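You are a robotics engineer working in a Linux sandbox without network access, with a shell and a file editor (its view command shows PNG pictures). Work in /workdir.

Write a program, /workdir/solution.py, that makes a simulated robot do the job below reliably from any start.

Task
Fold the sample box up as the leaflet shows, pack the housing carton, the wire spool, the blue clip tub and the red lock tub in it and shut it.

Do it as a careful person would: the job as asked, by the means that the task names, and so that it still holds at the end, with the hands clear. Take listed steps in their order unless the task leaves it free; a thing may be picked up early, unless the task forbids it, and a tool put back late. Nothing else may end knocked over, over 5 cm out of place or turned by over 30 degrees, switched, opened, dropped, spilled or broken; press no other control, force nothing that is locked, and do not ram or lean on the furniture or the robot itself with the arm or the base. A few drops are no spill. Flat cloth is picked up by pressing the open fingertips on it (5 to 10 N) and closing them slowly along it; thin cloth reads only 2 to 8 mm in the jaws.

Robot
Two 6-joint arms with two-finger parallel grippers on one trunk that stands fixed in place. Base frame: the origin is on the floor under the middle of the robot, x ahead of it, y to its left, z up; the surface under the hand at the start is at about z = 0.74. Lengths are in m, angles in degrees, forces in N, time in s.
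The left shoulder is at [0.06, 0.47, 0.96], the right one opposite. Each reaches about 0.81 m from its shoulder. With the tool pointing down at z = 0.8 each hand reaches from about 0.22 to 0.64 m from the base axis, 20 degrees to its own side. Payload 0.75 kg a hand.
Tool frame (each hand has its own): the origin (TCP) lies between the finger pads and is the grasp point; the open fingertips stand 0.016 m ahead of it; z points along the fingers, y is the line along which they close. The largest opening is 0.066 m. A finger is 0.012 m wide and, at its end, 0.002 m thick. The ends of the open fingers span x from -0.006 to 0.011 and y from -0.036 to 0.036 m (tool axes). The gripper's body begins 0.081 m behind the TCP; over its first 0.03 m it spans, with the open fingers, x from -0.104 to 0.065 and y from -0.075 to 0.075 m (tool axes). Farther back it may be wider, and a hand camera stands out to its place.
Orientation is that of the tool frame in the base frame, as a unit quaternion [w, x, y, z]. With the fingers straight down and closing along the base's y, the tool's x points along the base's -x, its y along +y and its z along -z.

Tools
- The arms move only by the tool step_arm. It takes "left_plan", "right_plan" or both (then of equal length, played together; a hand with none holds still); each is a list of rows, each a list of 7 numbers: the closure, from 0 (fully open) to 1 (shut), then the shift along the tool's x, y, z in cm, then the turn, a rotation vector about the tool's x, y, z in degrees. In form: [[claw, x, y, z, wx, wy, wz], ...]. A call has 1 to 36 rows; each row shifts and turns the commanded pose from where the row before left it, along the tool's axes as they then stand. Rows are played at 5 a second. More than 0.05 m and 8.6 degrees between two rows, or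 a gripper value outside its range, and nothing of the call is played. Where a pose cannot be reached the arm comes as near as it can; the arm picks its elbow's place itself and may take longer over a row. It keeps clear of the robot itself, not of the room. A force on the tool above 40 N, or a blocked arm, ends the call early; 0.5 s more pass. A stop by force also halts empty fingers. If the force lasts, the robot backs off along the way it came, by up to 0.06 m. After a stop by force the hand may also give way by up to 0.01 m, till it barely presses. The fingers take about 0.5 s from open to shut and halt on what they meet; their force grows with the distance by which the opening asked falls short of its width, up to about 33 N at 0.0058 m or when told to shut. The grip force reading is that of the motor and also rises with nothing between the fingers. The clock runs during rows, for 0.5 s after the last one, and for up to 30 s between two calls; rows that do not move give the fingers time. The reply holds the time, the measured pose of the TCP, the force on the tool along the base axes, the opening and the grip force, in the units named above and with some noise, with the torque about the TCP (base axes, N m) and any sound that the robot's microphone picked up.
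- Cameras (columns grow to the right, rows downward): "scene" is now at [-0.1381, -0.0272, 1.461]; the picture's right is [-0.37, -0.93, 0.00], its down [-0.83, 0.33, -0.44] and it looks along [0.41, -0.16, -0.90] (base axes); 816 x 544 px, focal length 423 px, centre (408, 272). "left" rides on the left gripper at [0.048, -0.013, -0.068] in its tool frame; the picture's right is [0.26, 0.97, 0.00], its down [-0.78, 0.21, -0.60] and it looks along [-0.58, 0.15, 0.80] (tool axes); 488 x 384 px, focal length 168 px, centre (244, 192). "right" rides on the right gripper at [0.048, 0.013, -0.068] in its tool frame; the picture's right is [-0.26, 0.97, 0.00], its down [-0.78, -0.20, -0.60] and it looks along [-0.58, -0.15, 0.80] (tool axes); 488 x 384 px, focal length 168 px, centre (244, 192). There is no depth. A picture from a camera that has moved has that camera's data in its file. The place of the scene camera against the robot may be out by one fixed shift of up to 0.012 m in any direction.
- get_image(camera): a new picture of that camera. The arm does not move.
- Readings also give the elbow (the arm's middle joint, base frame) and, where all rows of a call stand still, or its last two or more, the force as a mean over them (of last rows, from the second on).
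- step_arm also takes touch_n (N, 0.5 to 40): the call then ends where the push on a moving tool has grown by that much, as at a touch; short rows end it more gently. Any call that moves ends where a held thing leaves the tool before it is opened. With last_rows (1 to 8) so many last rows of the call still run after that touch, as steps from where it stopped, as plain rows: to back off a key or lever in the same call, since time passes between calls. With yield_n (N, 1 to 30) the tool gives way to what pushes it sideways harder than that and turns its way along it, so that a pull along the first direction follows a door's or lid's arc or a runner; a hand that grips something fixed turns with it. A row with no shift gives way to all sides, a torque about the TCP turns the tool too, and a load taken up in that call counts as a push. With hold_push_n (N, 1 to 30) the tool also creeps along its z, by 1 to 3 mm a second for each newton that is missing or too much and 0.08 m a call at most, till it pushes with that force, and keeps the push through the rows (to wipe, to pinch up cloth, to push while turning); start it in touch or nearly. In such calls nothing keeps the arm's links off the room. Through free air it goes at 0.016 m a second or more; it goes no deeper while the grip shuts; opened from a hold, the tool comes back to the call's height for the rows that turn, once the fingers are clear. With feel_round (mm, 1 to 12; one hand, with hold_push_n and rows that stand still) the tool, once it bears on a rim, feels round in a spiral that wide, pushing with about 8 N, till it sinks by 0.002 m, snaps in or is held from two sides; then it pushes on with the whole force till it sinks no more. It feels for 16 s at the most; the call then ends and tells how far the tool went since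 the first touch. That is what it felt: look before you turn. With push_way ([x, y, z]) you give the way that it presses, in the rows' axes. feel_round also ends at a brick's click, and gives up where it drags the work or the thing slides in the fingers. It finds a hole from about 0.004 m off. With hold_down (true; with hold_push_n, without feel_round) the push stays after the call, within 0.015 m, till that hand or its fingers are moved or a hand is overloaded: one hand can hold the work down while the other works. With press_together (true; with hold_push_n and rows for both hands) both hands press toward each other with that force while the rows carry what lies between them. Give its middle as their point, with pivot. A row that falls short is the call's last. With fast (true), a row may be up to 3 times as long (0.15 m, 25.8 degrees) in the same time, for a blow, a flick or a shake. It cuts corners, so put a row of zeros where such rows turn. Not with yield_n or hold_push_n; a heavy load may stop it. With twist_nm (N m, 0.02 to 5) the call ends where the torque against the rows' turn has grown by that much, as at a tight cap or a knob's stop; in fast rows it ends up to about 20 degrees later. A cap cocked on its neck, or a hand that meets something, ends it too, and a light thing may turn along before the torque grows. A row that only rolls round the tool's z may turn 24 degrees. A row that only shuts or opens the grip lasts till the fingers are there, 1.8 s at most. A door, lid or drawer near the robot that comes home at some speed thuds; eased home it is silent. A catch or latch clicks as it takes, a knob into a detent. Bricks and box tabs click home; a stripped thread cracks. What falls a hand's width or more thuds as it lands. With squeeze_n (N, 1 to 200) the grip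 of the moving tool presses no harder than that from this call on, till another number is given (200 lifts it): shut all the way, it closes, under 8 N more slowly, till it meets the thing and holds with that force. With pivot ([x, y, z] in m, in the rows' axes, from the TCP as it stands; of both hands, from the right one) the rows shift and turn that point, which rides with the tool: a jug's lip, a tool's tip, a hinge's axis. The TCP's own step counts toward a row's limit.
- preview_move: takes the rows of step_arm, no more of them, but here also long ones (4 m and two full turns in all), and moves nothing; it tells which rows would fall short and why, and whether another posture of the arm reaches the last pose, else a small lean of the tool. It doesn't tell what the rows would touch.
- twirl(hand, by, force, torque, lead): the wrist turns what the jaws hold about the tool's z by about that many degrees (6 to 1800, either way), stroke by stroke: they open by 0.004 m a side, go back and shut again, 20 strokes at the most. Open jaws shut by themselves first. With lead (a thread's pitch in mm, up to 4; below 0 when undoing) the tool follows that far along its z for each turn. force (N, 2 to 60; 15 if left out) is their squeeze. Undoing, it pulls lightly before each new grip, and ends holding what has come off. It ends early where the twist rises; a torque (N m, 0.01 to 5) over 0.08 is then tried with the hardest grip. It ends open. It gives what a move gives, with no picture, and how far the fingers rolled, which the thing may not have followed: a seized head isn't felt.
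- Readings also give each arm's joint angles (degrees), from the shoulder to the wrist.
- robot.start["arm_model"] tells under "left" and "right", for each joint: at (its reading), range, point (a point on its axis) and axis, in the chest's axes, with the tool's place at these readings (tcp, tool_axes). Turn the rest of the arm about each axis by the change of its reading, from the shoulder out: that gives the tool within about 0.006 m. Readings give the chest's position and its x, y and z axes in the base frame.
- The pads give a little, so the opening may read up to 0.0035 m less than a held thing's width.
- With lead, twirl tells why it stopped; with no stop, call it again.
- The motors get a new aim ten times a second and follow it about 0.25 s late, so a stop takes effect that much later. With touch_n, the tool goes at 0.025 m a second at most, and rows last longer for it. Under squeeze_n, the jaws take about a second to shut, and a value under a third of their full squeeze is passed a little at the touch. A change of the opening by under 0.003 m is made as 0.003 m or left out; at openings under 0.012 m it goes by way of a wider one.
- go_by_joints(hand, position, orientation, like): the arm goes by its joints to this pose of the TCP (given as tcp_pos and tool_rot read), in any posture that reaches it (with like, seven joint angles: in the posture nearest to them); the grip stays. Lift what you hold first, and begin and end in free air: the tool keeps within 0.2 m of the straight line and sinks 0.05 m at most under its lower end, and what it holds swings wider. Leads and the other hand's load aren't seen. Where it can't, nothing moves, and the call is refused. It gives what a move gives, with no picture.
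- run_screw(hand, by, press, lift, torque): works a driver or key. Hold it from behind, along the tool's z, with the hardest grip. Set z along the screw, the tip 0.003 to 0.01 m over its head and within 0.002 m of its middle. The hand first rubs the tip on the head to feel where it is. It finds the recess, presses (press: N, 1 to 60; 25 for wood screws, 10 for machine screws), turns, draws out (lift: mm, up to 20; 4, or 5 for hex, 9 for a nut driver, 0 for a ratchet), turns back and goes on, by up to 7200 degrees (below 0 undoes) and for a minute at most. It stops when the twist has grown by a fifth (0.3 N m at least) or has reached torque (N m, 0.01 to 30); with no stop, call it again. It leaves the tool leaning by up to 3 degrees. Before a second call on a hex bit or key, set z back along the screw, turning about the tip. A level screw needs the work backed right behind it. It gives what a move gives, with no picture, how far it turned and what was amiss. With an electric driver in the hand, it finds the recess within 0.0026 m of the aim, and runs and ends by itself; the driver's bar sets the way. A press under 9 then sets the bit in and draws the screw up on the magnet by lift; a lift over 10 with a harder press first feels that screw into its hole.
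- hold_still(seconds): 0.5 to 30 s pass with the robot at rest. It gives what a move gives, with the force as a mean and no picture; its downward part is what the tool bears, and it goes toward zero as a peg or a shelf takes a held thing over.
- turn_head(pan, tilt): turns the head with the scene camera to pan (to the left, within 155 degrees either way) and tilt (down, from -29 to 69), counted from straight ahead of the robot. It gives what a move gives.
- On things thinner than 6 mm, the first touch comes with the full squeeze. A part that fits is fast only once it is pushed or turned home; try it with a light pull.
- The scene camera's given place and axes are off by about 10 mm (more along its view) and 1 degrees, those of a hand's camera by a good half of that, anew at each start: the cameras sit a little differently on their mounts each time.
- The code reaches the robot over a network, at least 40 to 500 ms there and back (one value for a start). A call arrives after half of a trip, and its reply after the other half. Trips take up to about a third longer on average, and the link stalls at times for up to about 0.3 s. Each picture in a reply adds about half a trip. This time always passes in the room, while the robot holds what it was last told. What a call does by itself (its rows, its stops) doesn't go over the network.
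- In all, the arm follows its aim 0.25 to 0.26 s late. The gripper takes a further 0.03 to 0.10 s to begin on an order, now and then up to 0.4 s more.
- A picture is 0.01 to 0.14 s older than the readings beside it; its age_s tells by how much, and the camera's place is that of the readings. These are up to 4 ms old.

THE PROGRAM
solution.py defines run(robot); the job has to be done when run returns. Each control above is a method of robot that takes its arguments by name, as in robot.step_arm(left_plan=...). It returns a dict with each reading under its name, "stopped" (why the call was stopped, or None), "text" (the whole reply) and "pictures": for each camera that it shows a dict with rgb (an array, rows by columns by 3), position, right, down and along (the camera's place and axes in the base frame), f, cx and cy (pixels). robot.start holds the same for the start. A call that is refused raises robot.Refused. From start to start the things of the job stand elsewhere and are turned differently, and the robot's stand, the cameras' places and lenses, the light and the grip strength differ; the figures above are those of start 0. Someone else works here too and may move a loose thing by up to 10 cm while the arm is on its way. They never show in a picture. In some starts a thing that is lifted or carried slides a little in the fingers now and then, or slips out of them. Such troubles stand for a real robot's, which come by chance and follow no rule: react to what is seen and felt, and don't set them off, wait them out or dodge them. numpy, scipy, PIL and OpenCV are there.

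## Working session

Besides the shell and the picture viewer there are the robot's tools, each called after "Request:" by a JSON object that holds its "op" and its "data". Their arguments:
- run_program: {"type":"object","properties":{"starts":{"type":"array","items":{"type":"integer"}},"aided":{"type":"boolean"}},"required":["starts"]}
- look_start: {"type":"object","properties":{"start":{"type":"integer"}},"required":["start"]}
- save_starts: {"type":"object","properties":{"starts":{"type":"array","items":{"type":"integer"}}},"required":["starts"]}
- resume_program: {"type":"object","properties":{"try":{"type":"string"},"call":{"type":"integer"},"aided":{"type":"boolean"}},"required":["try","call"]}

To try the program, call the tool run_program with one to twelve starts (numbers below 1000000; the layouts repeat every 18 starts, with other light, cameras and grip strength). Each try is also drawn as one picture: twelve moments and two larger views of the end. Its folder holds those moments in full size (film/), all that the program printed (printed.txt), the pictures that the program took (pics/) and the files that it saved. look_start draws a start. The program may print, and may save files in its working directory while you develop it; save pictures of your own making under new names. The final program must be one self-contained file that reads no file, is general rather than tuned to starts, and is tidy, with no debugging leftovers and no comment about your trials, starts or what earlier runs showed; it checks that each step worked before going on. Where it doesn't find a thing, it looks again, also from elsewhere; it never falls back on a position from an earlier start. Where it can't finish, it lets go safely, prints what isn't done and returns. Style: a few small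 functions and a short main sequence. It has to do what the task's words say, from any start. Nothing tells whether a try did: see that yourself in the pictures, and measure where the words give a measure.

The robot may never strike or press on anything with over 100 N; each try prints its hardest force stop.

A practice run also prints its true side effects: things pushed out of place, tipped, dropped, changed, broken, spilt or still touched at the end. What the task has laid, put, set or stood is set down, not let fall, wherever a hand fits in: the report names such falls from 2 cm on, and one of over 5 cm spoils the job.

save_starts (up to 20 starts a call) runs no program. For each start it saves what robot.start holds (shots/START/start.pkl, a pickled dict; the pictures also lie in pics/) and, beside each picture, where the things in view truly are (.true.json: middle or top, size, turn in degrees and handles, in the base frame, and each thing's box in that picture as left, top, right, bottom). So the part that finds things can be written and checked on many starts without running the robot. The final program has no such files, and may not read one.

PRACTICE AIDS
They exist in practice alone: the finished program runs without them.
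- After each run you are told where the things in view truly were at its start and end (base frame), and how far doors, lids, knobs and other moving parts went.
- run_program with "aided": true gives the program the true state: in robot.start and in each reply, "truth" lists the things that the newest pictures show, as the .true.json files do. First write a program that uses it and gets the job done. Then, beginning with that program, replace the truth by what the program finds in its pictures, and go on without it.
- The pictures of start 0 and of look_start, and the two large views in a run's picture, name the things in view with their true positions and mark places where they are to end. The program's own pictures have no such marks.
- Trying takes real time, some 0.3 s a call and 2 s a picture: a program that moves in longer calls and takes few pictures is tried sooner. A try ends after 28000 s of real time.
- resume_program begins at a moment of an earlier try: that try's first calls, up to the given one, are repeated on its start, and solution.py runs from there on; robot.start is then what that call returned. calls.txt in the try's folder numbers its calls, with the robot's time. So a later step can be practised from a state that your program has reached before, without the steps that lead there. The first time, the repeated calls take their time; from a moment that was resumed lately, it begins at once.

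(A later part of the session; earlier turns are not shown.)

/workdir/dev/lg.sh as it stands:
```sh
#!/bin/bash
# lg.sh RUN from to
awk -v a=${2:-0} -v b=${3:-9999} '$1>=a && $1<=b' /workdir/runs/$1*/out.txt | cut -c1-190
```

```bash
cd /workdir/src; cat g_fold.py
```

```text
# ---------------------------------------------------------------- folding

WINGS = ["far wing", "near wing"]
LID_PARTS = WINGS + ["flap"]


def pinching(panel, reach, along=0.0, camera=1, slant=0.0):
    """The hand taking a panel by its faces, its fingertips `reach` from the hinge."""
    return panel @ shift(reach, along) @ turn(Z, slant) @ turn(Y, 90) @ tip(camera)


def length_of(name):
    return max(x for x, _ in PANELS[name][3])


def sprung(angle):
    """Where a crease comes to rest after a fold to this angle."""
    return max(0.0, 0.56 * (angle - 9))


def between(start, end, count):
    return np.linspace(start, end, count + 1)[1:]


class Folder(Packer):
    """Makes the folds."""

    def expect(self, names, angle):
        self.box = self.box.bent(**dict.fromkeys(names, angle))

    def holds(self, arm, layers=1):
        need(CARD * layers - 2.3 < arm.opening < 1.5 + 3.6 * layers, f"the {arm.name} hand lost the card")

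    def grasp(self, arm, grip, layers=1):
        """Pinch a standing panel; grip gives the hand's pose for the box as last seen."""
        self.jump(arm, grip() @ shift(z=-75))
        self.move(arm, Step(grip() @ shift(z=-60), 40))
        self.glance(arm, slid=4)
        self.move(arm, Step(grip() @ shift(z=-30)), Step(grip(), pace=10), Step(gap=0, rows=4),
                  Step(rows=2))
        self.holds(arm, layers)

    def roll(self, arm, held, start, most, end, rows=25, push=None):
        """Roll a pinched panel over, keep it there so that the crease sets, and bring it back."""
        self.move(arm, *[Step(held(angle), push=push) for angle in sweep(start, most)], Step(rows=rows))
        self.move(arm, *[Step(held(angle)) for angle in sweep(most, end)], Step(push=0))
        self.holds(arm)

    def hold_side(self, arm, name, along):
        def held(camera):
            return pinching(self.box.frame(name, 88), 24, along, camera)

        camera = arm.easiest({c: [held(c)] for c in (1, -1)})
        self.grasp(arm, lambda: held(camera))

    def carry(self, arm, goal):
        """Move the box that the hand holds."""
        end = goal @ inv(levelled(self.box.pose)) @ arm.aim
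        self.move(arm, Step(shift(z=2) @ end, pace=12), Step(end))
        self.box = Box(goal, self.box.angles)

    def slide(self, goal):
        """Press the open fingertips on the blank and drag it."""
        arm = self.right
        spots = [shift(0, y, CARD / 2) @ turn(Z, 90) @ tip() for y in (-45, -200)]
        spot = next((spot for spot in spots if arm.margin(
            [shift(z=90) @ self.box.pose @ spot, self.box.pose @ spot, goal @ spot]) > 7), None)
        need(spot is not None, "the box is out of reach")
        self.jump(arm, shift(z=90) @ self.box.pose @ spot)
        self.move(arm, Step(shift(z=70) @ self.box.pose @ spot, OPEN))
        self.see(arm)
        self.move(arm, Step(self.box.pose @ spot, pace=12), Step(push=9, rows=3),
                  Step(goal @ spot, pace=10), Step(rows=2), Step(push=0, rows=2),
                  Step(shift(z=90) @ goal @ spot))
        self.box = Box(goal, self.box.angles)

    def bring(self, goal):
        """Get the box to where the next folds are made; the flat blank can't be turned."""
        walls = [name for name in ("near side", "far side") if self.box.angles[name] > 50]
        for _ in range(4):
            if not walls:
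                goal = lying(*goal[:2, 3], rotvec(self.box.pose)[2])
            if strides(inv(goal) @ self.box.pose, 20, 8) < 1:
                return
            if walls:
                self.hold_side(self.right, walls[0], 30 if walls[0] == "near side" else -50)
                self.carry(self.right, goal)
                self.release(self.right)
            else:
                self.slide(goal)
            self.take_stock()
        raise Trouble("the box could not be moved")

    # the side walls

    def flip(self, arm, name, along, camera):
        """Pin the crease with one finger, squeeze the panel's edge with the other, roll it up."""
        rest = self.box.angles[name]
        press, squeeze, inset, rolls = ((21, 12, 2.5, (3, 10, 18, 30)) if rest < 8 else
                                        (16, 9, 7, between(-3, min(45, 62 - rest), 3)))
        gap = length_of(name) + inset + 6.5

        def hand(x, z, lean, gap):
            crease = self.box.frame(name, 0) @ shift(x, along, z + CARD / 2)
            return crease @ turn(Y, -lean) @ tip(camera, -gap / 2)

        self.move(arm, Step(hand(-inset, 0, -3.2, gap), gap, pace=9),
                  Step(push=press, on=-camera * gap / 5, rows=2))
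        self.move(arm, Step(gap=0), Step(rows=2), squeeze_n=squeeze)
        x, _, z = apply(inv(self.box.frame(name, 0)) @ arm.pose, (0, -camera * arm.opening / 2, 16))
        for lean in rolls:
            self.move(arm, Step(hand(x, z - CARD / 2, lean, arm.opening), push=min(press, 29 - lean / 4),
                                on=-0.45 * camera * arm.opening, rows=3))
            press = max(10, min(press, 29 - lean / 4) + 25 - arm.force)
            if arm.opening < length_of(name) * cos(rest) + inset - 12:
                break
        arm.gap, gap = arm.opening, min(OPEN, arm.opening + 16)
        self.move(arm, Step(push=4, rows=2),
                  Step(hand(x, 0, lean, gap - 10) @ shift(z=-5), gap - 10, push=0, rows=2),
                  Step(hand(x, 0, lean, gap) @ shift(z=-14), gap, rows=2),
                  Step(hand(x, 50, 0, gap)), squeeze_n=200)
        self.see(arm, maybe(name, sprung(rest + lean + 3)))

    def take_wall(self, arm, name, along, camera):
        """Close the jaws on a slightly raised wall, which stands it up; returns the grip's reach."""
        angle, length = self.box.angles[name], length_of(name)
        lean = np.clip(43 - angle, 0, 15)
        edge = self.box.frame(name) @ shift(length, along) @ turn(Y, angle + lean)
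        depth = min((length * sin(angle) - 1) / cos(lean), (length - 10) * sin(angle + lean), 26)
        gap = depth * cos(angle + lean) / sin(angle + lean) + 16
        around = edge @ shift(6, 0, -depth) @ tip(camera, gap / 2)
        standing = pinching(self.box.frame(name, 90 - lean), length - 1 - depth, along, camera)
        self.move(arm, Step(around @ shift(z=-35), gap), Step(around, pace=8))
        self.move(arm, Step(gap=0), Step(standing, rows=3), Step(push=7, rows=3))
        self.holds(arm)
        return apply(inv(self.box.pose) @ arm.pose, (3.4, 0, 16))[2] / cos(lean)

    def fold_side(self, name, along, camera, goal):
        """Work a side wall up from the table, fold it over and take the box on to the goal by it."""
        arm = self.right
        over = self.box.frame(name, 0) @ shift(25, along, 45 + self.box.angles[name] / 3) @ tip(camera)
        self.jump(arm, shift(z=25) @ over)
        self.move(arm, Step(over, OPEN))
        self.see(arm)
        for _ in range(8):
            if self.box.angles[name] < 26:
                self.flip(arm, name, along, camera)
        need(self.box.angles[name] >= 26, f"the {name} would not come up")
        reach = self.take_wall(arm, name, along, camera)
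        self.roll(arm, lambda angle: pinching(self.box.frame(name, angle), reach, along, camera),
                  75, 136, 80, 40, 3)
        self.expect([name], 78)
        self.carry(arm, goal)
        self.release(arm)
        self.see(arm, maybe(name, 40))
        need(self.box.angles[name] > 58, f"the {name} does not stay up")

    # the ears

    def pin(self, arm, y, lean=0, force=12):
        """Hold the blank down with the fingertips, the hand leaning to its own side."""
        side = np.sign(arm.shoulder[1])
        down = shift(0, y, CARD / 2) @ turn(X, -lean * side) @ tip(-side)
        self.jump(arm, shift(z=110) @ self.box.pose @ down)
        self.move(arm, Step(shift(z=80) @ self.box.pose @ down, 60))
        self.see(arm)
        self.move(arm, Step(self.box.pose @ down, 0, pace=12), Step(push=force, rows=2))

    def unpin(self, arm):
        self.move(arm, Step(push=0), Step(shift(z=100) @ arm.aim))

    def fold_ear(self, arm, name):
        """Pinch an ear from above and roll it well past its place."""
        side, up = PANELS[name][0], np.sign(PANELS[name][3][0][1])

        def held(angle, camera):
            panel = self.box.bent(**{side: 87}).frame(name, angle)
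            return pinching(panel, 33, 24 * up, camera, 90 * up)

        start = self.box.angles[name]
        camera = arm.easiest({c: [held(a, c) for a in (start, 80, 146)] for c in (1, -1)})
        self.grasp(arm, lambda: held(start, camera))
        self.roll(arm, lambda angle: held(angle, camera), start, 146, 84)
        self.expect([name], 83)
        self.release(arm)
        self.see(arm, maybe(name, 0, 40))
        need(self.box.angles[name] > 58, f"the {name} does not stay folded")

    def fold_ears(self, arm, names, helper, y):
        self.pin(helper, y)
        for name in names:
            if self.box.angles[name] < 58:
                self.fold_ear(arm, name)
        self.unpin(helper)

    # the front wall

    def at_front(self, x, z, lean, gap, along=0):
        """The left hand leaning outward, its inner fingertip placed from the front crease."""
        return self.box.frame("front", 0) @ shift(x, along, z) @ turn(Y, lean) @ tip(1, -gap / 2)

    def pushing(self, front, top, inner, lean, gap, force, along=0):
        """That fingertip pushing on the inner wall, with the three creases at these angles."""
        wall = self.box.bent(front=front, top=top, inner=inner).frame("inner")
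        x, _, z = apply(inv(self.box.frame("front", 0)) @ wall, (26, 0, -3))
        return Step(self.at_front(x, z, lean, gap, along), gap, force * wall[:3, 2], pace=7)

    def lift_front(self):
        """Lift the blank by a side, get a finger under the front wall and bend it up."""
        left, right = self.arms
        self.jump(left, self.at_front(130, 90, 42, 0, 35))
        self.hold_side(right, "near side", 30)
        right.way_back = [right.aim]
        self.move_both({right: [Step(shift(z=60) @ right.aim, pace=8)],
                        left: [Step(self.at_front(125, 10, 42, 0, 35), 0, pace=10)]})
        self.move(left, Step(self.at_front(72, 9, 42, 0, 35), pace=8))
        self.move_both({right: [Step(right.way_back[0], rows=8), Step(push=10, rows=2)],
                        left: [Step(rows=3), self.pushing(20, 4, 4, 42, 0, 1, 35)._replace(rows=6)]})
        self.move(left, *[self.pushing(a, 5, 4, 42, 0, a / 30, 35) for a in (32, 45, 60)], Step(rows=5),
                  Step(self.at_front(105, 35, 42, 0, 35), push=0, pace=12),
                  Step(self.at_front(135, 60, 42, 0)))
        self.release(right)
        self.see(right, maybe("front", 30))
        need(self.box.angles["front"] > 14, "the front wall would not come up")

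    def roll_front(self):
        """Push the front wall up and roll the inner wall over the ears."""
        left, right = self.arms
        if self.box.angles["top"] + self.box.angles["inner"] > 40:
            return self.move(left, Step(self.at_front(60, 66, 40, 60), 60),
                             Step(self.at_front(-42, 66, 40, 60), pace=8),
                             Step(self.at_front(-39, 52, 33, 50), 50, 2, pace=5))
        self.move(left, Step(self.at_front(115, 20, 40, 0), 0, pace=12), self.pushing(22, 1, 1, 40, 0, 0),
                  *[self.pushing(a, 5, 4, 40, 0, a / 30) for a in (35, 50, 65)])
        self.move(left, *[self.pushing(*way) for way in [
            (80, 6, 5, 40, 30, 3), (90, 12, 8, 40, 38, 3), (90, 30, 12, 40, 38, 4)]])
        for way in [(86, 52, 13, 38, 46, 4), (79, 75, 15, 34, 50, 5), (79, 88, 24, 28, 50, 5)]:
            self.stroke(left, self.pushing(*way), right)

    def tuck_front(self):
        """Pull the inner wall down and pinch it to the front wall."""
        left, right = self.arms
        for *place, gap, down in [(-36.5, 35.5, 25, 42, 5), (-32.5, 25, 12, 36, 7),
                                  (-26.5, 13, 0, 30, 7), (-15.5, 12, 0, 17, 2)]:
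            self.stroke(left, Step(self.at_front(*place, gap), gap, down, pace=5), right)
        self.move(left, Step(self.at_front(-7.5, 9, 0, 8), 0, 0, rows=4), Step(rows=3))
        self.holds(left, 3)

    def seat_tabs(self):
        """Wipe one finger down the inner wall, so that its tabs drop into their slots."""
        left, right = self.arms
        outward, left.gap = self.box.pose[:3, 1], left.opening
        wipe = [(25, 4), (21, 8), (18, 11), (15, 7), (13, 3), (12, 0)]
        self.move(left, Step(self.at_front(-8, 10, 0, 22), 22, 4 * outward, rows=3),
                  Step(self.at_front(-9, 29, 0, 22), push=0, pace=6))
        self.move_both({
            left: [Step(self.at_front(-8, z, 0, 22), push=force * (outward - Z), rows=5) for z, force in wipe],
            right: [Step(push=-force * outward - 15 * Z, rows=5) for _, force in wipe]})
        self.move(left, Step(self.at_front(-15, 14, 0, 22), rows=5))
        self.release(left, 30)

    def fold_front(self):
        """Fold the double front wall and press its tabs into their slots."""
        left, right = self.arms
        if self.box.angles["front"] < 14:
            self.lift_front()
        if self.box.angles["front"] < 80:
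            self.jump(left, self.at_front(135, 80, 42, 0))
            self.pin(right, -36, 22, 15)
            self.roll_front()
            self.tuck_front()
            self.seat_tabs()
            self.unpin(right)
            self.park(right)
        self.inspect(left, 20, FRONT_RESTS)
        need(self.box.angles["front"] > 80, "the tabs missed their slots")
        top = self.box.pose @ shift(0, 77, 48.5) @ tip()
        self.move(left, Step(shift(z=25) @ top, 0), Step(top, pace=8), Step(push=22, rows=10),
                  Step(rows=3))
        self.move(left, Step(push=0), Step(shift(z=60) @ top, 60))
        need(self.clicked, "the tabs did not click home")
        self.expect(["front", "top", "inner", "near side", "far side", "near front ear",
                     "far front ear"], 90)

    # the lid

    def raise_back(self):
        """Tip the tray forward so that the flap can be pinched, and pull the back wall up by it."""
        left, right = self.arms
        level, grip = self.box, left.aim
        edge = level.pose @ shift(0, 83, -CARD / 2)

        def tipped(angle):
            return edge @ turn(X, -angle) @ inv(edge)

        def flap(tilt, back, lid, camera):
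            box = Box(tipped(tilt) @ level.pose, level.angles).bent(back=back, lid=lid)
            return pinching(box.frame("flap"), 16, 0, camera)

        hanging, raised, upright = (35, -6, -3), (0, 50, 4), (0, 88, 14)
        camera = right.easiest({c: [flap(*way, c) for way in (hanging, raised, upright)]
                                for c in (1, -1)})
        left.way_back = [grip]
        self.move(left, *[Step(tipped(angle) @ grip) for angle in sweep(0, 35, 4)])
        self.jump(right, flap(*hanging, camera) @ shift(z=-70))
        self.move(right, Step(flap(*hanging, camera) @ shift(z=-30), OPEN),
                  Step(flap(*hanging, camera), pace=10), Step(gap=0, rows=4), Step(rows=2))
        self.holds(right)
        way = between(hanging, raised, 13)
        self.move_both({left: [Step(tipped(angle) @ grip) for angle, *_ in way] + [Step(push=12, rows=2)],
                        right: [Step(flap(*angles, camera), pace=40) for angles in way]})
        left.way_back = []
        self.move(right, *[Step(flap(*angles, camera)) for angles in between(raised, upright, 11)],
                  Step(rows=10))
        self.holds(right)
        self.move(right, *[Step(flap(*angles, camera)) for angles in between(upright, (0, 42, 8), 11)])
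        self.box = self.box.bent(back=40, lid=8)
        self.release(right, 50)

    def fold_wing(self, name):
        """Pinch a wing from its front end and roll it right over, so that it stays square."""
        arm, up = self.right, np.sign(PANELS[name][3][0][1])
        self.inspect(arm, -150, maybe("back", 20, 40))

        def held(angle, camera, **angles):
            return pinching(self.box.bent(**angles).frame(name, angle), 31, 121 * up, camera, 74 * up)

        start = self.box.angles[name]
        camera = arm.easiest({c: [held(start, c), *[held(a, c, back=45) for a in (70, 165, 90)]]
                              for c in (1, -1)})
        self.grasp(arm, lambda: held(start, camera))
        self.roll(arm, lambda angle: held(angle, camera, back=45), start, 165, 95, 40)
        self.move(arm, Step(held(90, camera)))
        self.expect([name], 90)
        self.release(arm, 30)

    def fold_flap(self):
        """Pinch the flap, lay the lid back on the table and roll the flap over."""
        arm = self.right
        self.inspect(arm, -150, maybe("back", 20, 40))

        def held(back, lid, flap, camera):
            return pinching(self.box.bent(back=back, lid=lid).frame("flap", flap), 16, 0, camera)

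        def resting():
            return [self.box.angles[name] for name in ("back", "lid", "flap")]

        camera = arm.easiest({c: [held(*resting(), c), held(3, 0, 80, c), held(3, 0, 125, c)]
                              for c in (1, -1)})
        self.grasp(arm, lambda: held(*resting(), camera))
        self.move(arm, *[Step(held(*angles, camera)) for angles in between(resting(), (3, 0, 80), 13)])
        self.roll(arm, lambda angle: held(2, 0, angle, camera), 80, 125, 120, push=3)
        self.move(arm, *[Step(held(*angles, camera)) for angles in between((3, 0, 120), (28, 4, 72), 11)])
        self.box = self.box.bent(back=20, lid=4, flap=72)
        self.release(arm, 40)

    def swing(self, angle):
        """Turn the tray about the left hand's hold on its front wall."""
        self.move(self.left, Step(push=0))
        self.carry(self.left, levelled(self.box.pose) @ nudge([0, 0, 0, 0, 0, angle], (0, 78, 0)))
        self.move(self.left, Step(push=12, rows=2))

    def fold_lid(self):
        """Raise the back wall and fold the lid's wings and flap, the left hand holding the tray."""
        self.inspect(self.left, 20)
        self.grasp(self.left, lambda: self.at_front(-3.4, 20, 0, 0), 3)
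        if self.box.angles["back"] < 8:
            self.raise_back()
        self.move(self.left, Step(push=12, rows=2))
        if self.box.angles["far wing"] < 80:
            self.fold_wing("far wing")
        angle = np.clip((320 - apply(self.box.pose, (-82, -250, 0))[0]) / 5.7, 0, 15)
        self.swing(angle)
        if self.box.angles["near wing"] < 80:
            self.fold_wing("near wing")
        if self.box.angles["flap"] < 55:
            self.fold_flap()
        self.swing(-angle)
        self.inspect(self.right, -150, maybe("back", 30), *[maybe(name, 45) for name in LID_PARTS])
        self.release(self.left, 30)
        need(min(self.box.angles[name] for name in WINGS) > 75 and self.box.angles["flap"] > 50,
             "the wings and the flap do not stay folded")

    # shutting

    def poking(self, name, reach, depth, lean, camera=1, **angles):
        """The shut fingers at a panel's outer face, the hand leaning to the box's front."""
        place = apply(self.box.bent(**angles).frame(name), (reach, 0, -depth))
        return pose_of(self.box.pose[:3, :3], place) @ turn(X, -lean) @ turn(Z, 90) @ tip(camera)

    def push_lid(self):
        """The right hand pushes the lid over; the left holds the tray, then guides the flap in."""
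        left, right = self.arms

        def behind(back, lid, reach, lean, camera):
            depth = 2.5 + (154.4 - reach) * np.tan(np.radians(max(0, 102 - lean - back - lid)))
            return self.poking("lid", reach, depth, -lean, camera, back=back, lid=lid)

        def lid(leg):
            return [Step(behind(*place, camera), 0) for place in between(*way[leg:leg + 2], 7)]

        def flap(lid, angle, reach):
            return Step(self.poking("flap", reach, 2.5, 45, back=90, lid=lid, flap=angle), 0, 0, pace=8)

        rest = self.box.angles["lid"]
        way = [(self.box.angles["back"] - 5, rest, 140, 45), (50, rest, 135, 42), (88, 0, 125, 35),
               (90, 20, 100, 30), (90, 44, 55, 22), (90, 68, 55, 20), (90, 79, 55, 20)]
        camera = right.easiest({c: [behind(*place, c) for place in way] for c in (1, -1)})
        anchor, start = self.poking("top", 4, 1.5, 42), behind(*way[0], camera)
        outward = self.box.pose[:3, 1]
        outside = shift(*-45 * outward) @ start
        self.jump(left, shift(z=50) @ anchor)
        self.move(left, Step(gap=0), Step(anchor, pace=10), Step(push=-3 * outward - 14 * Z, rows=3))
        self.jump(right, shift(z=90) @ outside)
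        self.move(right, Step(outside, 0, pace=12), Step(start, pace=10), *lid(0), *lid(1), *lid(2), *lid(3))
        self.move(left, Step(push=0, rows=2), flap(68, 55, 60))
        self.move(right, *lid(4))
        self.move(left, flap(68, 50, 24), *[flap(68, angle, 24) for angle in sweep(60, 108)])
        self.move_both({right: lid(5),
                        left: [flap(*place) for place in between((68, 108, 24), (79, 104, 20), 7)]})
        self.move(right, Step(behind(90, 84, 55, 20, camera), push=4, rows=3))
        self.move(left, flap(79, 30, 50))
        self.move(right, Step(behind(90, 88, 55, 20, camera), rows=4), Step(rows=15), Step(push=0),
                  Step(shift(z=15) @ behind(90, 88, 55, 20, camera), pace=3))
        self.unpin(right)
        self.park(right)

    def shut(self):
        """Shut the lid, press it flush with the front wall and see that it stays so."""
        left = self.left
        self.inspect(left, 20)
        if self.box.angles["lid"] < 75:
            self.push_lid()
            self.box = self.box.bent(back=90, lid=88, flap=90)
            self.inspect(left, 20, LID_RESTS)
        need(self.box.angles["lid"] > 75, "the flap did not go in")
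        seam = self.box.pose @ shift(0, 70, 48.5) @ turn(Z, 90) @ tip()
        self.move(left, Step(shift(z=45) @ seam, 14), Step(seam, pace=5), Step(push=8, rows=3),
                  Step(rows=25), Step(push=0), Step(shift(z=15) @ seam, pace=3), Step(shift(z=70) @ seam, 60))
        self.inspect(left, 20, LID_RESTS)
        need(self.box.angles["lid"] > 82, "the lid does not stay shut")
```

```bash
cd /workdir/src; cat f_pack.py h_main.py dev.py
```

```text
# ---------------------------------------------------------------- moving the parts

# Places in the tray, in the order in which they are filled.
SLOTS = [(33, -34), (-33, -34), (33, 29), (-33, 29)]
LEANS = (0, 12, 22, 30, 37)
ABOVE = 1e5 * Z


def facing(place, arm):
    """A pose at this place whose -y points to the arm's shoulder."""
    dx, dy, _ = arm.shoulder - place
    return shift(*place) @ turn(Z, np.degrees(np.arctan2(dx, -dy)))


def holding(lean, tilt):
    """The hand round a part at the origin, closing along x and leaning to -y and to x."""
    return shift(z=7 + 0.4 * abs(tilt)) @ turn(X, lean) @ turn(Y, tilt) @ tip(-1)


class Packer(Looker):
    """Clears the parts out of the box's way and packs them."""

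    def places(self, but=None):
        return [pose[:3, 3] for name, pose in self.parts.items() if name != but]

    def stretch(self, name):
        return distance(self.parts[name][:3, 3], self.left.shoulder)

    def carriage(self, start, goal):
        """A part's way from one pose to another, as low as the things on the table allow."""
        edges, way = self.box.standing(), []
        for pose in [blend(start, goal, t) for t in np.linspace(0, 1, 9)]:
            near = edges[distance(edges, pose[:3, 3]) < 80]
            way.append(shift(z=near[:, 2].max(initial=TABLE + HEIGHT) + 12 - pose[2, 3]) @ pose)
        return [start, *way, goal]

    def choose_grip(self, arm, name, goal, leans=LEANS):
        """How to turn the hand on a part, and hold it, so that it can be taken to the goal."""
        part, edges = self.parts[name], self.box.standing()
        straight = facing(part[:3, 3], arm)
        poses = ([straight @ turn(Z, yaw) for yaw in range(-120, 121, 20)] if PARTS[name][1]
                 else [part @ turn(Z, yaw) for yaw in (90, -90)])

        def cost(pose):
            room = min(min(distance(edges, finger).min(initial=99) - 8,
                           distance(self.places(name), finger).min() - 28)
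                       for finger in apply(pose, [36 * X, -36 * X]))
            return abs(rotvec(inv(straight) @ pose)[2]) + 20 * max(0, 10 - room)

        poses = sorted(poses, key=cost)[:3]
        for tilts, lean, pose in product([[0], [10, -10]], leans, poses):
            for hold in [holding(lean, tilt) for tilt in tilts]:
                way = [shift(z=70) @ pose, *self.carriage(pose, goal)]
                if arm.margin([step @ hold for step in way]) > 7:
                    return pose, hold
        return None

    def spot(self, arm, name, level, within=110):
        """Update a part's place from the hand's picture; returns by how much it changed."""
        before = self.parts.pop(name)
        pose = find_part(self.picture(arm), name, shift(*before[:2, 3], level), within)
        self.note_part(name, pose)
        need(pose is not None, f"the {name} is not where it should be")
        self.parts[name] = pose
        return distance(pose[:3, 3], before[:3, 3])

    def note_part(self, *a):
        pass

    def pick(self, arm, name, goal, leans):
        """Look at a part from above and grip it; returns its pose and the hand's hold on it."""
        for _ in range(3):
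            grip = self.choose_grip(arm, name, goal, leans)
            need(grip, f"the {name} is out of reach")
            pose, hold = grip
            self.jump(arm, shift(z=85) @ pose @ hold)
            self.move(arm, Step(shift(z=65) @ pose @ hold, OPEN))
            if self.spot(arm, name, pose[2, 3]) < 25:
                break
        seen = self.parts[name]
        error = 0 if PARTS[name][1] else (rotvec(inv(pose) @ seen)[2] % 180) - 90
        pose = pose_of((pose @ turn(Z, error))[:3, :3], seen[:3, 3])
        self.move(arm, Step(shift(z=35) @ pose @ hold), Step(pose @ hold, pace=10), Step(rows=2))
        need(arm.pose[2, 3] < arm.aim[2, 3] + 7, f"a finger came down on the {name}")
        self.move(arm, Step(gap=0, rows=4), Step(rows=2))
        need(-8 < arm.opening - 2 * PARTS[name][0][1] < 4, f"the hand missed the {name}")
        return pose, hold

    def move_part(self, arm, name, goal, leans=LEANS):
        pose, hold = self.pick(arm, name, goal, leans)
        way = [step @ hold for step in self.carriage(pose, goal)]
        arm.way_back = way[-2::-1]
        self.move(arm, Step(way[1], pace=12), *map(Step, way[2:-1]),
                  Step(shift(z=25) @ way[-1], pace=12), Step(rows=2))
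        need(arm.opening > 25 and arm.pose[2, 3] < arm.aim[2, 3] + 8, f"the {name} did not get there")
        self.move(arm, Step(shift(z=-1) @ way[-1], pace=8), Step(rows=2))
        arm.way_back, self.parts[name] = [], goal @ turn(Z, 90)
        self.move(arm, Step(gap=arm.opening + 13, rows=3), Step(rows=1),
                  Step(shift(z=30) @ way[-1], pace=12), Step(shift(z=80) @ way[-1]), Step(gap=OPEN))

    def room(self, stations):
        """Where on PLAN a part would be in the way of the box or the hands at these stations."""
        taken = np.zeros(PLAN.shape[:2], bool)
        for start, end in zip([self.box] + stations, stations):
            for t in np.linspace(0, 1, 6):
                taken |= shadow(Box(blend(start.pose, end.pose, t), start.angles), PLAN, ABOVE)
        x, y, _ = np.moveaxis(apply(inv(stations[-1].pose), PLAN), -1, 0)
        return (clearance(taken) < 40) | (np.abs(x + 20) < 90) & (y > 0) & (y < 275)

    def next_move(self, name, room):
        """A hand and a bare place for a part: out of the room if it can get there, else half way."""
        open_table = clearance(~self.table)
        apart = np.min([distance(PLAN, place) for place in self.places(name)], 0)
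        way = distance(PLAN, self.parts[name][:3, 3])
        free = ((open_table > 40) & (apart > 66) & (way > 10) & (PLAN[..., 0] > 285)
                & (clearance(shadow(self.box, PLAN, ABOVE)) > 40))
        cramped = 0.1 * way + 0.7 * (70 - open_table).clip(0) + 2 * (76 - apart).clip(0)
        stretched = (np.abs(distance(PLAN, self.left.shoulder) - 430) - 100).clip(0)
        for cost, allowed in [(cramped + stretched, (clearance(room) > 10) & (stretched < 150)),
                              (cramped + distance(PLAN, (360, 0)), way > 50)]:
            for arm in self.arms:
                places = free & allowed & (distance(PLAN, arm.shoulder) < 690)
                if places.any():
                    goal = facing(PLAN[places][cost[places].argmin()], arm)
                    if self.choose_grip(arm, name, goal):
                        return arm, goal
        raise Trouble(f"there is no room for the {name}")

    def in_the_way(self, name, room):
        """Whether a loose part is in the room, or beyond the left hand's reach."""
        return name not in self.packed and not self.in_tray(name) and (
            room.flat[distance(PLAN, self.parts[name][:3, 3]).argmin()]
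            or not self.choose_grip(self.left, name, self.doorstep()))

    def clear_way(self, stations):
        room = self.room(stations)
        for _ in range(3 * len(PARTS)):
            names = [name for name in PARTS if self.in_the_way(name, room)]
            if not names:
                return self.park()
            name = min(names, key=self.stretch)
            arm, goal = self.next_move(name, room)
            self.park(self.left if arm is self.right else self.right)
            self.move_part(arm, name, goal)
        raise Trouble("the parts could not be cleared away")

    def doorstep(self):
        """A place just in front of the tray."""
        return facing(apply(self.stations[-1].pose, (0, 150, -CARD / 2)), self.left)

    def in_tray(self, name, slack=30):
        x, y, _ = apply(inv(self.box.pose), self.parts[name][:3, 3])
        return self.box.angles["front"] > 80 and abs(x) < 50 + slack and abs(y + 5) < 44 + slack

    def free_slot(self, name, slot):
        """This place in the tray, or the nearest that the other parts leave free."""
        slots = grid((0, -4, CARD / 2), (44, 38), 2).reshape(-1, 3)
        cost, slots = distance(slots, slot), apply(self.box.pose, slots)
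        for place in self.places(name):
            cost += 5 * (60 - distance(slots, place)).clip(0)
        return pose_of(levelled(self.box.pose)[:3, :3], slots[cost.argmin()]) @ turn(Z, 180)

    def pack(self):
        """Put each part in the tray, clear of the walls, and see that it lies there."""
        left, upright = self.left, LEANS[:3]
        self.inspect(left, 20)
        for name in sorted(PARTS, key=self.stretch, reverse=True):
            if not self.in_tray(name, 0):
                slot = self.free_slot(name, SLOTS[sum(self.in_tray(other, 0) for other in PARTS)])
                if not self.choose_grip(left, name, slot, upright):
                    self.move_part(left, name, self.doorstep())
                self.move_part(left, name, slot, upright)
                self.spot(left, name, TABLE + CARD, 12)
                need(self.in_tray(name, 0), f"the {name} is not in the box")
        self.packed = set(PARTS)


# ---------------------------------------------------------------- the job

def stations(start, edge, shoulder):
    """Where the box lies for the far side, the near side and all the rest.

    Each place suits the arms' reach and keeps the creases behind the table's near edge.
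    """
    y, farther = np.clip(start[1, 3] + 30, -170, -90), max(0, edge - 263)
    if distance(apply(start, (112, -55, 0)), shoulder) > 540:
        start = lying(max(350, edge + 75), y, rotvec(start)[2])
    sides = {"far side": 70, "near side": 70}
    return [Box(start, sides | {"near side": 0}),
            Box(lying(max(398, edge + 102), y + 10, 0), sides),
            Box(lying(338 + farther, -30 + 0.4 * farther, 0), sides)]


class Job(Folder):
    """Takes the steps in turn, and again where one did not work."""

    def plan(self):
        """Map the table and choose where the box will lie."""
        self.take_stock()
        picture = self.overview()
        things = clearance(shadow(self.box, PLAN, picture.pose[:3, 3])) < 12
        for place in self.places():
            things |= distance(PLAN, place + 12 * unit((place - picture.pose[:3, 3]) * (1, 1, 0))) < 54
        bare = bare_table(picture, clearance(things) < 40)
        edge = PLAN[(bare.sum(1) > 20).argmax(), 0, 0]
        self.table = (bare | things) & (PLAN[..., 0] >= edge)
        self.stations = stations(self.box.pose, edge, self.right.shoulder)

    def recover(self, doubts):
        """Let go, find the box again and see how far the creases in doubt are folded."""
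        self.let_go()
        if doubts:
            self.box = Box(levelled(self.search(self.overview()).model.pose), self.box.angles)
            crease = min(doubts[0][0])
            arm = self.left if "front" in crease else self.right
            self.inspect(arm, -150 if crease == "back" else 20, *doubts * 2)

    def attempt(self, step, station=None, *doubts):
        """Do a step with the box at its station and the way clear, in up to six tries."""
        for tries in range(6):
            try:
                if tries:
                    self.recover(doubts)
                if station is not None:
                    self.take_stock()
                    self.clear_way(self.stations[station:])
                    self.bring(self.stations[station].pose)
                return step()
            except Trouble as trouble:
                print("Trouble:", trouble)
        raise Trouble("too many tries")


def steps(job):
    """The job's steps: what each is for, how it is done, where, and which creases it bends."""
    front_ears, back_ears = ["far front ear", "near front ear"], ["near back ear", "far back ear"]
    return [
        ("find the box", lambda: job.calibrate(VIEWS)),
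        ("find the parts", job.plan),
        ("fold up the far side", lambda: job.fold_side("far side", -55, -1, job.stations[1].pose),
         0, any_rest("far side")),
        ("fold up the near side", lambda: job.fold_side("near side", 45, 1, job.stations[2].pose),
         1, any_rest("near side")),
        ("measure the box again", lambda: job.calibrate(VIEWS[1:5]), 2),
        ("fold in the front ears", lambda: job.fold_ears(job.left, front_ears, job.right, -200),
         2, *map(any_rest, front_ears)),
        ("fold in the back ears", lambda: job.fold_ears(job.right, back_ears, job.left, 160),
         2, *map(any_rest, back_ears)),
        ("fold and lock the front wall", job.fold_front, 2, FRONT_RESTS),
        ("fold the back wall, the wings and the flap", job.fold_lid,
         2, LID_RESTS, *map(any_rest, LID_PARTS)),
        ("pack the parts", job.pack, 2),
        ("shut the lid", job.shut, 2, LID_RESTS, any_rest("flap")),
    ]


def run(robot):
    job = Job(robot, robot.start)
    robot.turn_head(pan=0, tilt=58)
    to_do = steps(job)
    try:
        while to_do:
            job.attempt(*to_do[0][1:])
            to_do.pop(0)
        print("The box is folded, packed and shut.")
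    except Trouble:
        print("Not done:", "; ".join(step[0] for step in to_do))
    job.let_go()
    with suppress(Trouble):
        job.park()
from lib import *
import lib,pickle,sys,os,shutil,glob,traceback,time
NAMES={'right side':'near side','left side':'far side','right front ear':'near front ear','left front ear':'far front ear','right back ear':'near back ear','left back ear':'far back ear','front wall':'front','wall top':'top','inner wall':'inner','back wall':'back','lid':'lid','lid flap':'flap','left lid wing':'far wing','right lid wing':'near wing'}
np.set_printoptions(suppress=True,precision=1,linewidth=200)
def short(n): return ''.join(w[0] for w in n.split()) if ' ' in n else n
fm=lambda v,d=0:','.join(f'{x:.{d}f}' for x in v)
class Link:
    def __init__(s,robot,owner): s.r,s.o,s.Refused=robot,owner,robot.Refused
    def __getattr__(s,k):
        def f(**a):
            s.o.n+=1; r=getattr(s.r,k)(**a); s.o.learn(r); return r
        return f
class Dev(Job):
    def __init__(s,robot,resume=None):
        s.out=open('out.txt','w'); s.states={}; shutil.copy('/workdir/src/lib.py','lib_copy.txt'); s.scores=[]
        if resume:
            best=None
            for f in glob.glob(f'/workdir/runs/{resume}*/state.pkl'):
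                S=pickle.load(open(f,'rb')); t=min(S,key=lambda t:abs(t-robot.start['time'])); e=abs(t-robot.start['time'])
                if best is None or e<best[0]: best=e,S,t
            _,S,t=best; s.states={k:v for k,v in S.items() if k<=t}
            vars(s).update(pickle.loads(S[t])); s.robot=Link(robot,s); s.clicked=getattr(s,'clicked',False); s.say('resumed at',t,robot.start['time']); s.shown={}; s.learn(robot.start)
            if 'left_tcp_pos' in robot.start:
                for a in s.arms: a.read(robot.start)
        else:
            s.truth=Box(lying(0,0,0)); s.tilt=0; s.shown={}; s.n=0; s.things={}; s.stage=0; s.learn(robot.start); Job.__init__(s,Link(robot,s),robot.start); s.robot.turn_head(pan=0,tilt=58)
    def say(s,*a): print(s.n,*a,file=s.out,flush=True)
    def learn(s,r):
        s.truth=Box(s.truth.pose,s.truth.angles); s.time=r.get('time',0) or getattr(s,'time',0); s.aided=bool(r.get('truth')) or getattr(s,'aided',False)
        for x in r.get('truth') or []:
            if x['name']=='sample box': s.truth.pose=lying(x['centre'][0]*1e3,x['centre'][1]*1e3,x['yaw']+180); s.tilt=(round(x['centre'][2]*1e3-741.5),x['tilt'])
            elif x['name'][11:] in NAMES: s.truth.angles[NAMES[x['name'][11:]]]=x['now']
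            else: s.things[x['name']]=x
    def save(s):
        s.states[s.time]=pickle.dumps({k:v for k,v in vars(s).items() if k not in('out','states','robot','brightest','table')}|{'brightest':{}}|({'table':s.table} if hasattr(s,'table') else {}))
    def flush(s): pickle.dump(s.states,open('state.pkl','wb'))
    def jump(s,a,p):
        try: Job.jump(s,a,p); s.save()
        finally: s.changes('jump '+a.name[0])
    def changes(s,tag=None):
        b=s.truth; now={short(k):round(v) for k,v in b.angles.items()}; now['@']=fm([*b.pose[:2,3],rotvec(b.pose)[2]])+(str(s.tilt) if s.tilt and (abs(s.tilt[0])>1 or s.tilt[1]) else '')
        for k in PARTS:
            if k in s.things: t=s.things[k]; now[short(k)+'@']=fm(np.array(t['centre'])*1e3-[0,0,751])+(f" tilt{t['tilt']}" if t.get('tilt') else '')
        d=' '.join(f'{k}={v}' for k,v in now.items() if (v!=s.shown.get(k) if '@' in k else abs(v-s.shown.get(k,0))>1) and not s.shown.update({k:v}))
        if tag and d: s.say(tag,d)
        return d
    def move_both(s,plans,**k):
        try: Job.move_both(s,plans,**k); s.save()
        finally:
            f=sys._getframe(1)
            while f.f_code.co_name in('move','move_both','stroke'): f=f.f_back
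            for a in plans: s.note(f.f_code.co_name,a)
    def picture(s,arm):
        p=Job.picture(s,arm); os.makedirs('d',exist_ok=True); pickle.dump(dict(pose=p.pose,tool=arm.pose,gains=s.gains[arm.name],box=s.box,truth=s.truth,tilt=s.tilt,gap=arm.opening,things=s.things,parts=s.parts),open(f'd/{s.n:03d}_{arm.name}.pkl','wb')); return p
    def note_fit(s,arm,picture,fit):
        m=fit.model; who=arm.name[0] if arm else 'scene'
        if not isinstance(m,Box): s.say('fingers',f's{fit.support:.2f}',fm(twist_of(m.pose),1))
        elif s.aided:
            d=inv(s.truth.pose)@m.pose; s.say('fit',who,f's{fit.support:.2f}',fm(d[:3,3],1),fm(rotvec(d),1),*[f'{short(k)}={v:.0f}/{s.truth.angles[k]:.0f}' for k,v in m.angles.items() if abs(v-s.truth.angles[k])>4])
        else: s.say('fit',who,f's{fit.support:.2f}',fm([*m.pose[:3,3],rotvec(m.pose)[2]]),*[f'{short(k)}={v:.0f}' for k,v in m.angles.items() if v>2])
    def note_part(s,name,pose):
        t=s.things.get(name); s.say('part',short(name),f's{SC[-1]:.2f}',None if pose is None else fm(pose[:2,3]-(np.array(t['centre'][:2])*1e3 if t else 0),1),f"y{(rotvec(pose)[2]-t['yaw']+90)%180-90:.0f}" if t and pose is not None and 'carton' in name else '')
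    def pick(s,arm,name,goal,leans):
        s.say('pick',arm.name[0],short(name),fm(s.parts[name][:2,3]),'->',fm(goal[:2,3])); p,h=Job.pick(s,arm,name,goal,leans); s.say('lean',fm(np.degrees(np.arcsin(h[:2,2])))); return p,h
    def note(s,tag,a):
        Bi=inv(s.truth.pose if s.aided else s.box.pose); p=apply(Bi@a.pose,(3.4,0,16)); e=p-apply(Bi@a.aim,(3.4,0,16))
        ex=[l for l in s.reply['text'].split('\n') if any(w in l for w in('sound','click','thud','hear','stopped in','out of reach'))]
        r=Bi[:3,:3]@rotvec(a.pose@inv(a.aim))
        s.say(tag[:8],a.name[0],fm(p),'e',fm(e),*(['r',fm(r)] if np.abs(r).max()>1.5 else []),f'g{a.opening:.0f}/{a.grip:.0f} F{np.linalg.norm(s.reply[a.name+"_contact_force"]):.0f}',s.changes(),*[x[:70] for x in ex])
    def let_go(s): s.say('LET GO'); Job.let_go(s)
    def go(s,until=99,tries=4):
        S=steps(s)
        def loud(*a):
            tb=traceback.extract_tb(sys.exc_info()[2]); s.say('TROUBLE',*a[1:],'<'.join(f.name for f in tb[::-1][1:5])); print(s.n,S[s.stage][0],':',*a[1:]); s.troubles+=1
            if s.troubles>=tries: raise SystemError('enough')
        lib.print=loud; s.troubles=0
        try:
            while s.stage<min(until,len(S)):
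                s.say('=====',s.stage,S[s.stage][0],round(s.time)); s.save(); s.attempt(*S[s.stage][1:]); s.stage+=1; s.flush()
                if s.stage in(1,5):
                    for a in s.arms: s.say(a.name,np.degrees(a.offset),twist_of(a.mount@inv(a.given_mount),a.mount[:3,3]))
                if s.stage==2: s.say('stations',*[fm(b.pose[:2,3]) for b in s.stations])
            s.let_go(); s.park(); print('done',s.stage,round(s.time))
        except (Trouble,SystemError) as e: print('failed',s.stage,e)
        finally: s.flush(); s.changes('end')
SC=[0]
def match_part(*a,f=lib.match_part):
    r=f(*a); SC.append(r[0]); return r
lib.match_part=match_part
def run(robot): Dev(robot).go(tries=3)
```

```bash
cd /workdir; bash dev/lg.sh 066_start11 215 395
```

```text
215 fit scene s0.92 3.7,-2.9,0.2 -0.4,0.0,-0.9
218 grasp r -85,-33,84 e 1,-2,-0 g40/0 F6 
219 fit r s0.76 3.7,-4.0,-0.2 0.2,0.1,-0.8
220 grasp r -84,-35,22 e 2,-2,-2 g2/21 F8 ns=86 @=329,-26,1
221 lift_fro r -80,-34,82 e 1,-2,-2 g2/21 F8 ns=71 @=324,-26,1(34, 17)
221 lift_fro l -25,202,12 e 0,-1,2 g0/15 F8 
222 lift_fro l -29,166,6 e 4,7,-3 g0/15 F17 ns=74 front=8 top=7 inner=7 @=325,-36,-1(34, 17)
223 lift_fro r -84,-34,23 e 2,-3,-1 g2/21 F16 ns=87 front=23 top=9 back=1 @=329,-27,1(2, 1)
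223 lift_fro l -31,155,28 e 0,1,-1 g0/15 F15 
224 lift_fro l 5,214,59 e -1,-0,-1 g0/15 F9 nfe=85 front=26 top=1 inner=1 @=328,-28,1
225 release r -88,-31,83 e -1,-0,-1 g60/0 F8 ns=79
226 fit r s0.80 4.2,-3.3,0.3 0.2,0.1,-0.8
229 pin r 3,-39,82 e -1,0,1 g60/0 F6 
230 fit r s0.89 4.0,-4.2,-0.0 0.1,0.1,-0.8
231 pin r 1,-41,2 e -1,-0,1 r -0,-1,2 g0/16 F20 @=329,-28,1
232 roll_fro l 2,106,75 e -3,-4,2 g0/15 F9 front=66 top=6 inner=5 @=329,-29,1
233 roll_fro l 0,72,64 e -4,-2,2 g38/0 F15 ffe=114 nfe=112 front=94 top=18 inner=12
234 roll_fro l 1,69,57 e -4,-4,5 g47/2 F14 fs=78 ffe=117 nfe=117 top=29
235 roll_fro l 2,73,47 e -2,-3,4 g52/3 F15 ffe=104 nfe=104 top=47
236 roll_fro l 3,75,37 e -2,-1,3 g52/3 F15 fs=87 ns=87 nfe=106 front=90 top=77
237 tuck_fro l 6,61,33 e 2,0,6 g42/1 F21 fs=91 ns=91 ffe=106 top=86 inner=14
238 tuck_fro l 6,60,36 e 2,-3,15 g37/2 F29 inner=18
239 tuck_fro l 3,68,12 e -1,1,-1 g31/1 F14 ffe=90 nfe=90 top=98 inner=56
240 tuck_fro l 2,68,10 e -2,-3,-2 g21/17 F17 fs=89 ns=89 top=89 inner=73
241 tuck_fro l 2,74,11 e -2,-1,2 g10/15 F15 top=70 inner=109
242 seat_tab l 4,80,28 e -0,1,-2 g22/1 F8 top=72 inner=107 @=329,-28,1
243 seat_tab l 8,82,23 e 0,0,0 g28/0 F1 top=79 inner=100 @=330,-23,1 stopped in row 17 (left hand): the force on the tool passed its limit 
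243 seat_tab r 6,-55,3 e 0,0,0 g0/17 F1  stopped in row 17 (left hand): the force on the tool passed its limit 
243 TROUBLE stopped in row 17 (left hand): the force on the tool passed its limit at 40 N (the readings are from after the stop); the commanded pose is now the measured one move_both<move_bo
243 LET GO
244 release l 4,80,82 e -2,-1,-1 g60/0 F7 
245 let_go l 5,79,151 e -1,-1,-2 g60/0 F8 
246 release r 10,-78,55 e -1,-4,-4 g60/0 F11 fbe=80 @=324,-24,1
247 let_go r 13,-77,125 e 1,-2,-4 g60/0 F9 
250 fit scene s0.56 -0.6,-3.9,1.0 0.0,-0.1,0.3 fs=80/89 ns=79/89 ffe=82/90 nfe=85/90 front=28/90 top=0/79 inner=0/100
252 fit l s0.81 2.4,-4.8,-0.3 -0.2,0.1,-0.6 fs=82/89 ns=79/89 ffe=82/90 nfe=85/90 top=85/79 inner=95/100
254 fit scene s0.93 5.3,-3.2,-1.4 -0.4,0.2,-1.1 fs=84/89 ns=79/89 ffe=81/90 nfe=85/90 top=85/79 inner=95/100
256 fit l s0.82 3.3,-4.7,-0.4 -0.2,0.2,-0.8 fs=84/89 ns=79/89 ffe=82/90 nfe=85/90 top=84/79 inner=94/100
257 fold_fro l 4,73,48 e -0,1,0 g0/15 F26 top=89 inner=90 heard: click, click
258 fold_fro l 6,73,105 e 0,2,-3 g60/0 F7 @=323,-23,1
258 ===== 8 fold the back wall, the wings and the flap 625
260 fit scene s0.94 5.2,-3.3,0.3 -0.3,-0.0,-1.2
262 fit l s0.91 4.4,-5.0,0.3 -0.1,0.2,-1.0 ns=94/89
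264 grasp l 5,75,79 e -1,1,-1 g40/0 F4 
265 fit l s0.69 5.3,-5.6,0.5 -0.1,-0.0,-0.8 ns=93/89
266 grasp l 5,74,18 e -1,1,-2 g9/21 F7 
267 raise_ba l 7,70,19 e -0,0,-0 g9/22 F5 back=-2 @=322,-7,1(46, 34)
268 jump r lid=-1
269 raise_ba r 3,-265,190 e -1,1,-2 g2/21 F5 lid=-3 @=321,-6,1(46, 34)
270 raise_ba l 7,75,18 e 0,2,-2 g9/21 F21 lid=35 flap=-4 @=323,-24,1(4, 3)
270 raise_ba r 3,-216,173 e 0,-0,-1 g2/20 F12 
271 raise_ba r 6,-54,211 e 1,-2,-2 g2/20 F20 lid=59 flap=-8 @=323,-24,1(10, 7)
272 raise_ba r 2,-229,161 e -1,1,-0 g2/21 F4 lid=27 flap=-3 @=322,-24,1(2, 2)
273 release r 2,-268,208 e -0,-0,0 g60/0 F8 fbe=85 flap=-1 @=322,-24,1
274 fold_lid l 8,74,17 e 0,1,-3 g9/21 F14 
276 fit r s0.57 4.8,-2.3,-1.0 -0.0,0.3,-1.0 ns=94/89 back=31/-2 lid=8/26
278 grasp r 129,-265,132 e -1,0,-2 g40/0 F4 
279 fit r s0.40 2.6,-1.7,0.7 0.1,0.1,-0.7 ns=93/89 back=32/-2 lid=9/26
280 grasp r 111,-217,101 e -2,-0,-3 g3/21 F4 
280 roll r 111,-217,101 e -2,-0,-3 g3/21 F4 
280 TROUBLE the right hand cannot reach [ 440. -221.  886.] inverse<row<rows<move_both
280 LET GO
281 release r 129,-261,139 e 0,0,-2 g60/0 F8 
282 let_go r 128,-261,209 e -1,-0,-2 g60/0 F7 back=18
283 release l 7,74,78 e -1,1,-3 g60/0 F8 
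284 let_go l 7,74,147 e -0,0,-3 g60/0 F8 
287 fit scene s0.81 5.8,-1.7,-1.5 -0.1,0.2,-2.3 ns=93/89 back=32/18 lid=9/26
289 fit r s0.89 4.8,-3.7,-0.2 0.0,0.1,-1.2 ns=94/89
291 fit scene s0.90 6.5,-3.1,-2.6 -0.2,0.3,-1.5 ns=94/89
293 fit l s0.90 5.0,-5.7,-0.2 -0.0,0.1,-1.6 ns=95/89
295 grasp l 6,72,80 e -1,0,-0 g40/0 F5 
296 fit l s0.57 4.9,-5.1,-0.1 0.0,0.0,-1.1 ns=94/89
297 grasp l 5,74,17 e -1,1,-3 g9/17 F10 inner=92
298 fold_lid l 5,74,17 e -1,1,-2 g9/16 F21 
300 fit r s0.87 4.8,-4.7,-0.3 -0.0,0.1,-1.1 ns=94/89
302 grasp r 128,-265,136 e -1,-0,0 g40/0 F6 
303 fit r s0.49 5.4,-4.8,-0.0 0.0,-0.0,-1.0 ns=94/89
304 grasp r 113,-222,96 e -2,0,-2 g2/21 F5 
307 roll r 58,-164,148 e 3,-6,-1 r 0,0,-2 g5/21 F10 flap=-18 fw=148 @=322,-24,1(2, 2)
308 roll r 83,-140,155 e 0,-3,-2 g2/21 F16 lid=31 flap=-7 fw=94
309 fold_win r 84,-199,120 e -1,1,-1 g2/21 F6 lid=25 fw=90 @=322,-24,1
310 release r 84,-233,172 e 0,-1,1 g60/0 F7 fw=88
311 swing l 4,74,16 e -3,3,-4 g9/16 F16 @=321,-22,1
312 carry l 4,73,17 e -2,2,-3 g9/17 F3 @=339,-21,14
313 swing l 4,72,16 e -1,3,-4 g9/17 F17 @=339,-20,14
315 fit r s0.82 3.5,-6.2,0.1 0.0,-0.0,-1.0 ns=94/89 flap=1/-7
317 grasp r -131,-265,131 e -0,0,0 g40/0 F7 
318 fit r s0.75 3.3,-4.2,1.9 0.3,-0.0,-1.0 ns=95/89 flap=1/-7
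319 grasp r -112,-221,94 e 2,-0,-0 g2/21 F9 
319 roll r -112,-221,94 e 2,-0,-0 g2/21 F9 
319 TROUBLE the right hand cannot reach [ 266. -226.  890.] inverse<row<rows<move_both
319 LET GO
320 release r -130,-265,133 e 1,-1,1 g60/0 F10 
321 let_go r -131,-265,202 e 0,-1,0 g60/0 F9 
322 release l 5,71,80 e 0,1,-0 g60/0 F8 
323 let_go l 6,71,147 e 0,1,-3 g60/0 F8 
326 fit scene s0.87 4.2,-5.3,-0.8 -0.3,0.2,-1.6 ns=95/89 flap=1/-7
328 fit r s0.83 3.1,-5.6,0.1 0.0,0.0,-1.0 ns=94/89 flap=-3/-7
330 fit scene s0.87 4.8,-5.4,-1.9 -0.2,0.3,-1.5 ns=94/89 flap=-3/-7
332 grasp r -85,-33,83 e 1,-0,-1 g40/0 F6 
333 fit r s0.83 3.4,-4.7,-0.9 0.0,0.2,-1.1 ns=94/89 flap=-3/-7
334 grasp r -85,-34,21 e -1,-2,-2 g2/21 F6 @=339,-21,14
335 carry r -83,-34,22 e -0,-1,-1 g2/21 F14 @=333,-25,1(2, 0)
336 release r -87,-33,84 e -2,1,0 g60/0 F7 @=333,-25,1
338 fit scene s0.92 5.7,-2.9,-0.9 -0.3,0.1,-1.5 ns=94/89 flap=-3/-7
340 fit l s0.90 4.3,-5.1,-0.2 -0.1,0.1,-1.5 ns=94/89 flap=-3/-7
342 grasp l 6,74,79 e -1,0,-1 g40/0 F6 
343 fit l s0.47 4.6,-4.7,-0.1 0.0,0.0,-1.4 ns=94/89 flap=-3/-7
344 grasp l 6,74,17 e -1,1,-2 g9/17 F13 @=333,-24,1
345 fold_lid l 6,74,18 e -1,1,-2 g9/18 F22 
346 swing l 5,74,17 e -1,2,-3 g9/18 F10 
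347 carry l 3,72,17 e -1,2,-3 g9/17 F5 back=16 @=347,-21,11
348 swing l 3,72,17 e -1,2,-3 g9/18 F19 
350 fit r s0.82 3.5,-6.1,0.1 0.1,0.0,-0.3 ns=94/89 flap=-3/-7
352 grasp r -128,-268,130 e -1,-0,-0 g40/0 F7 
353 fit r s0.78 3.6,-3.5,2.1 0.3,-0.1,-0.2 ns=95/89 flap=-3/-7
354 grasp r -109,-221,94 e 2,1,1 g2/21 F9 
354 roll r -109,-221,94 e 2,1,1 g2/21 F9 
354 TROUBLE the right hand cannot reach [ 266. -221.  890.] inverse<row<rows<move_both
354 LET GO
355 release r -133,-263,131 e -2,0,0 g60/0 F12 @=347,-21,12
356 let_go r -132,-263,201 e 0,0,-0 g60/0 F8 
357 release l 7,70,79 e 1,1,-1 g60/0 F7 top=87 @=347,-20,12
358 let_go l 7,70,147 e 1,1,-2 g60/0 F7 
361 fit scene s0.86 4.6,-4.2,-1.3 -0.3,0.2,-1.8 ns=95/89 flap=-3/-7
363 fit r s0.83 3.4,-5.6,-0.1 0.0,0.1,-1.2 ns=94/89
365 fit scene s0.84 4.8,-4.5,-1.9 -0.2,0.3,-1.8 ns=94/89
367 grasp r -85,-33,84 e 1,-2,-0 g40/0 F6 
368 fit r s0.82 3.0,-4.6,-1.1 0.0,0.2,-1.2 ns=94/89
369 grasp r -84,-37,21 e -1,-3,-3 g2/21 F5 @=346,-20,11
370 carry r -84,-35,24 e 0,1,1 g2/21 F5 @=334,-22,1(4, 1)
371 release r -85,-37,83 e -0,1,0 g60/0 F8 @=334,-22,0
373 fit scene s0.94 5.7,-3.6,-1.3 -0.3,0.2,-0.9 ns=94/89
375 fit l s0.90 4.4,-5.7,-0.4 -0.0,0.1,-0.7 ns=94/89
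377 grasp l 4,73,79 e -1,0,-1 g40/0 F5 
378 fit l s0.57 3.7,-5.8,-0.1 0.0,0.0,-0.6 ns=94/89
379 grasp l 3,74,18 e -2,1,-2 g9/16 F7 @=334,-23,0
380 fold_lid l 3,75,18 e -2,1,-2 g9/17 F20 
381 swing l 3,74,18 e -2,2,-2 g9/17 F14 @=333,-22,0
382 carry l 3,73,18 e -2,2,-2 g9/17 F8 @=347,-20,11
383 swing l 3,73,18 e -2,2,-2 g9/16 F19 
385 fit r s0.84 3.6,-5.6,0.0 0.1,0.1,-0.9 ns=94/89
387 grasp r -131,-267,128 e -1,0,-0 g40/0 F7 
388 fit r s0.80 4.2,-3.4,1.7 0.2,-0.1,-0.8 ns=95/89
389 grasp r -111,-221,91 e 1,0,-1 g2/21 F11 nw=-2
389 roll r -111,-221,91 e 1,0,-1 g2/21 F11 
389 TROUBLE the right hand cannot reach [ 265. -220.  890.] inverse<row<rows<move_both
```

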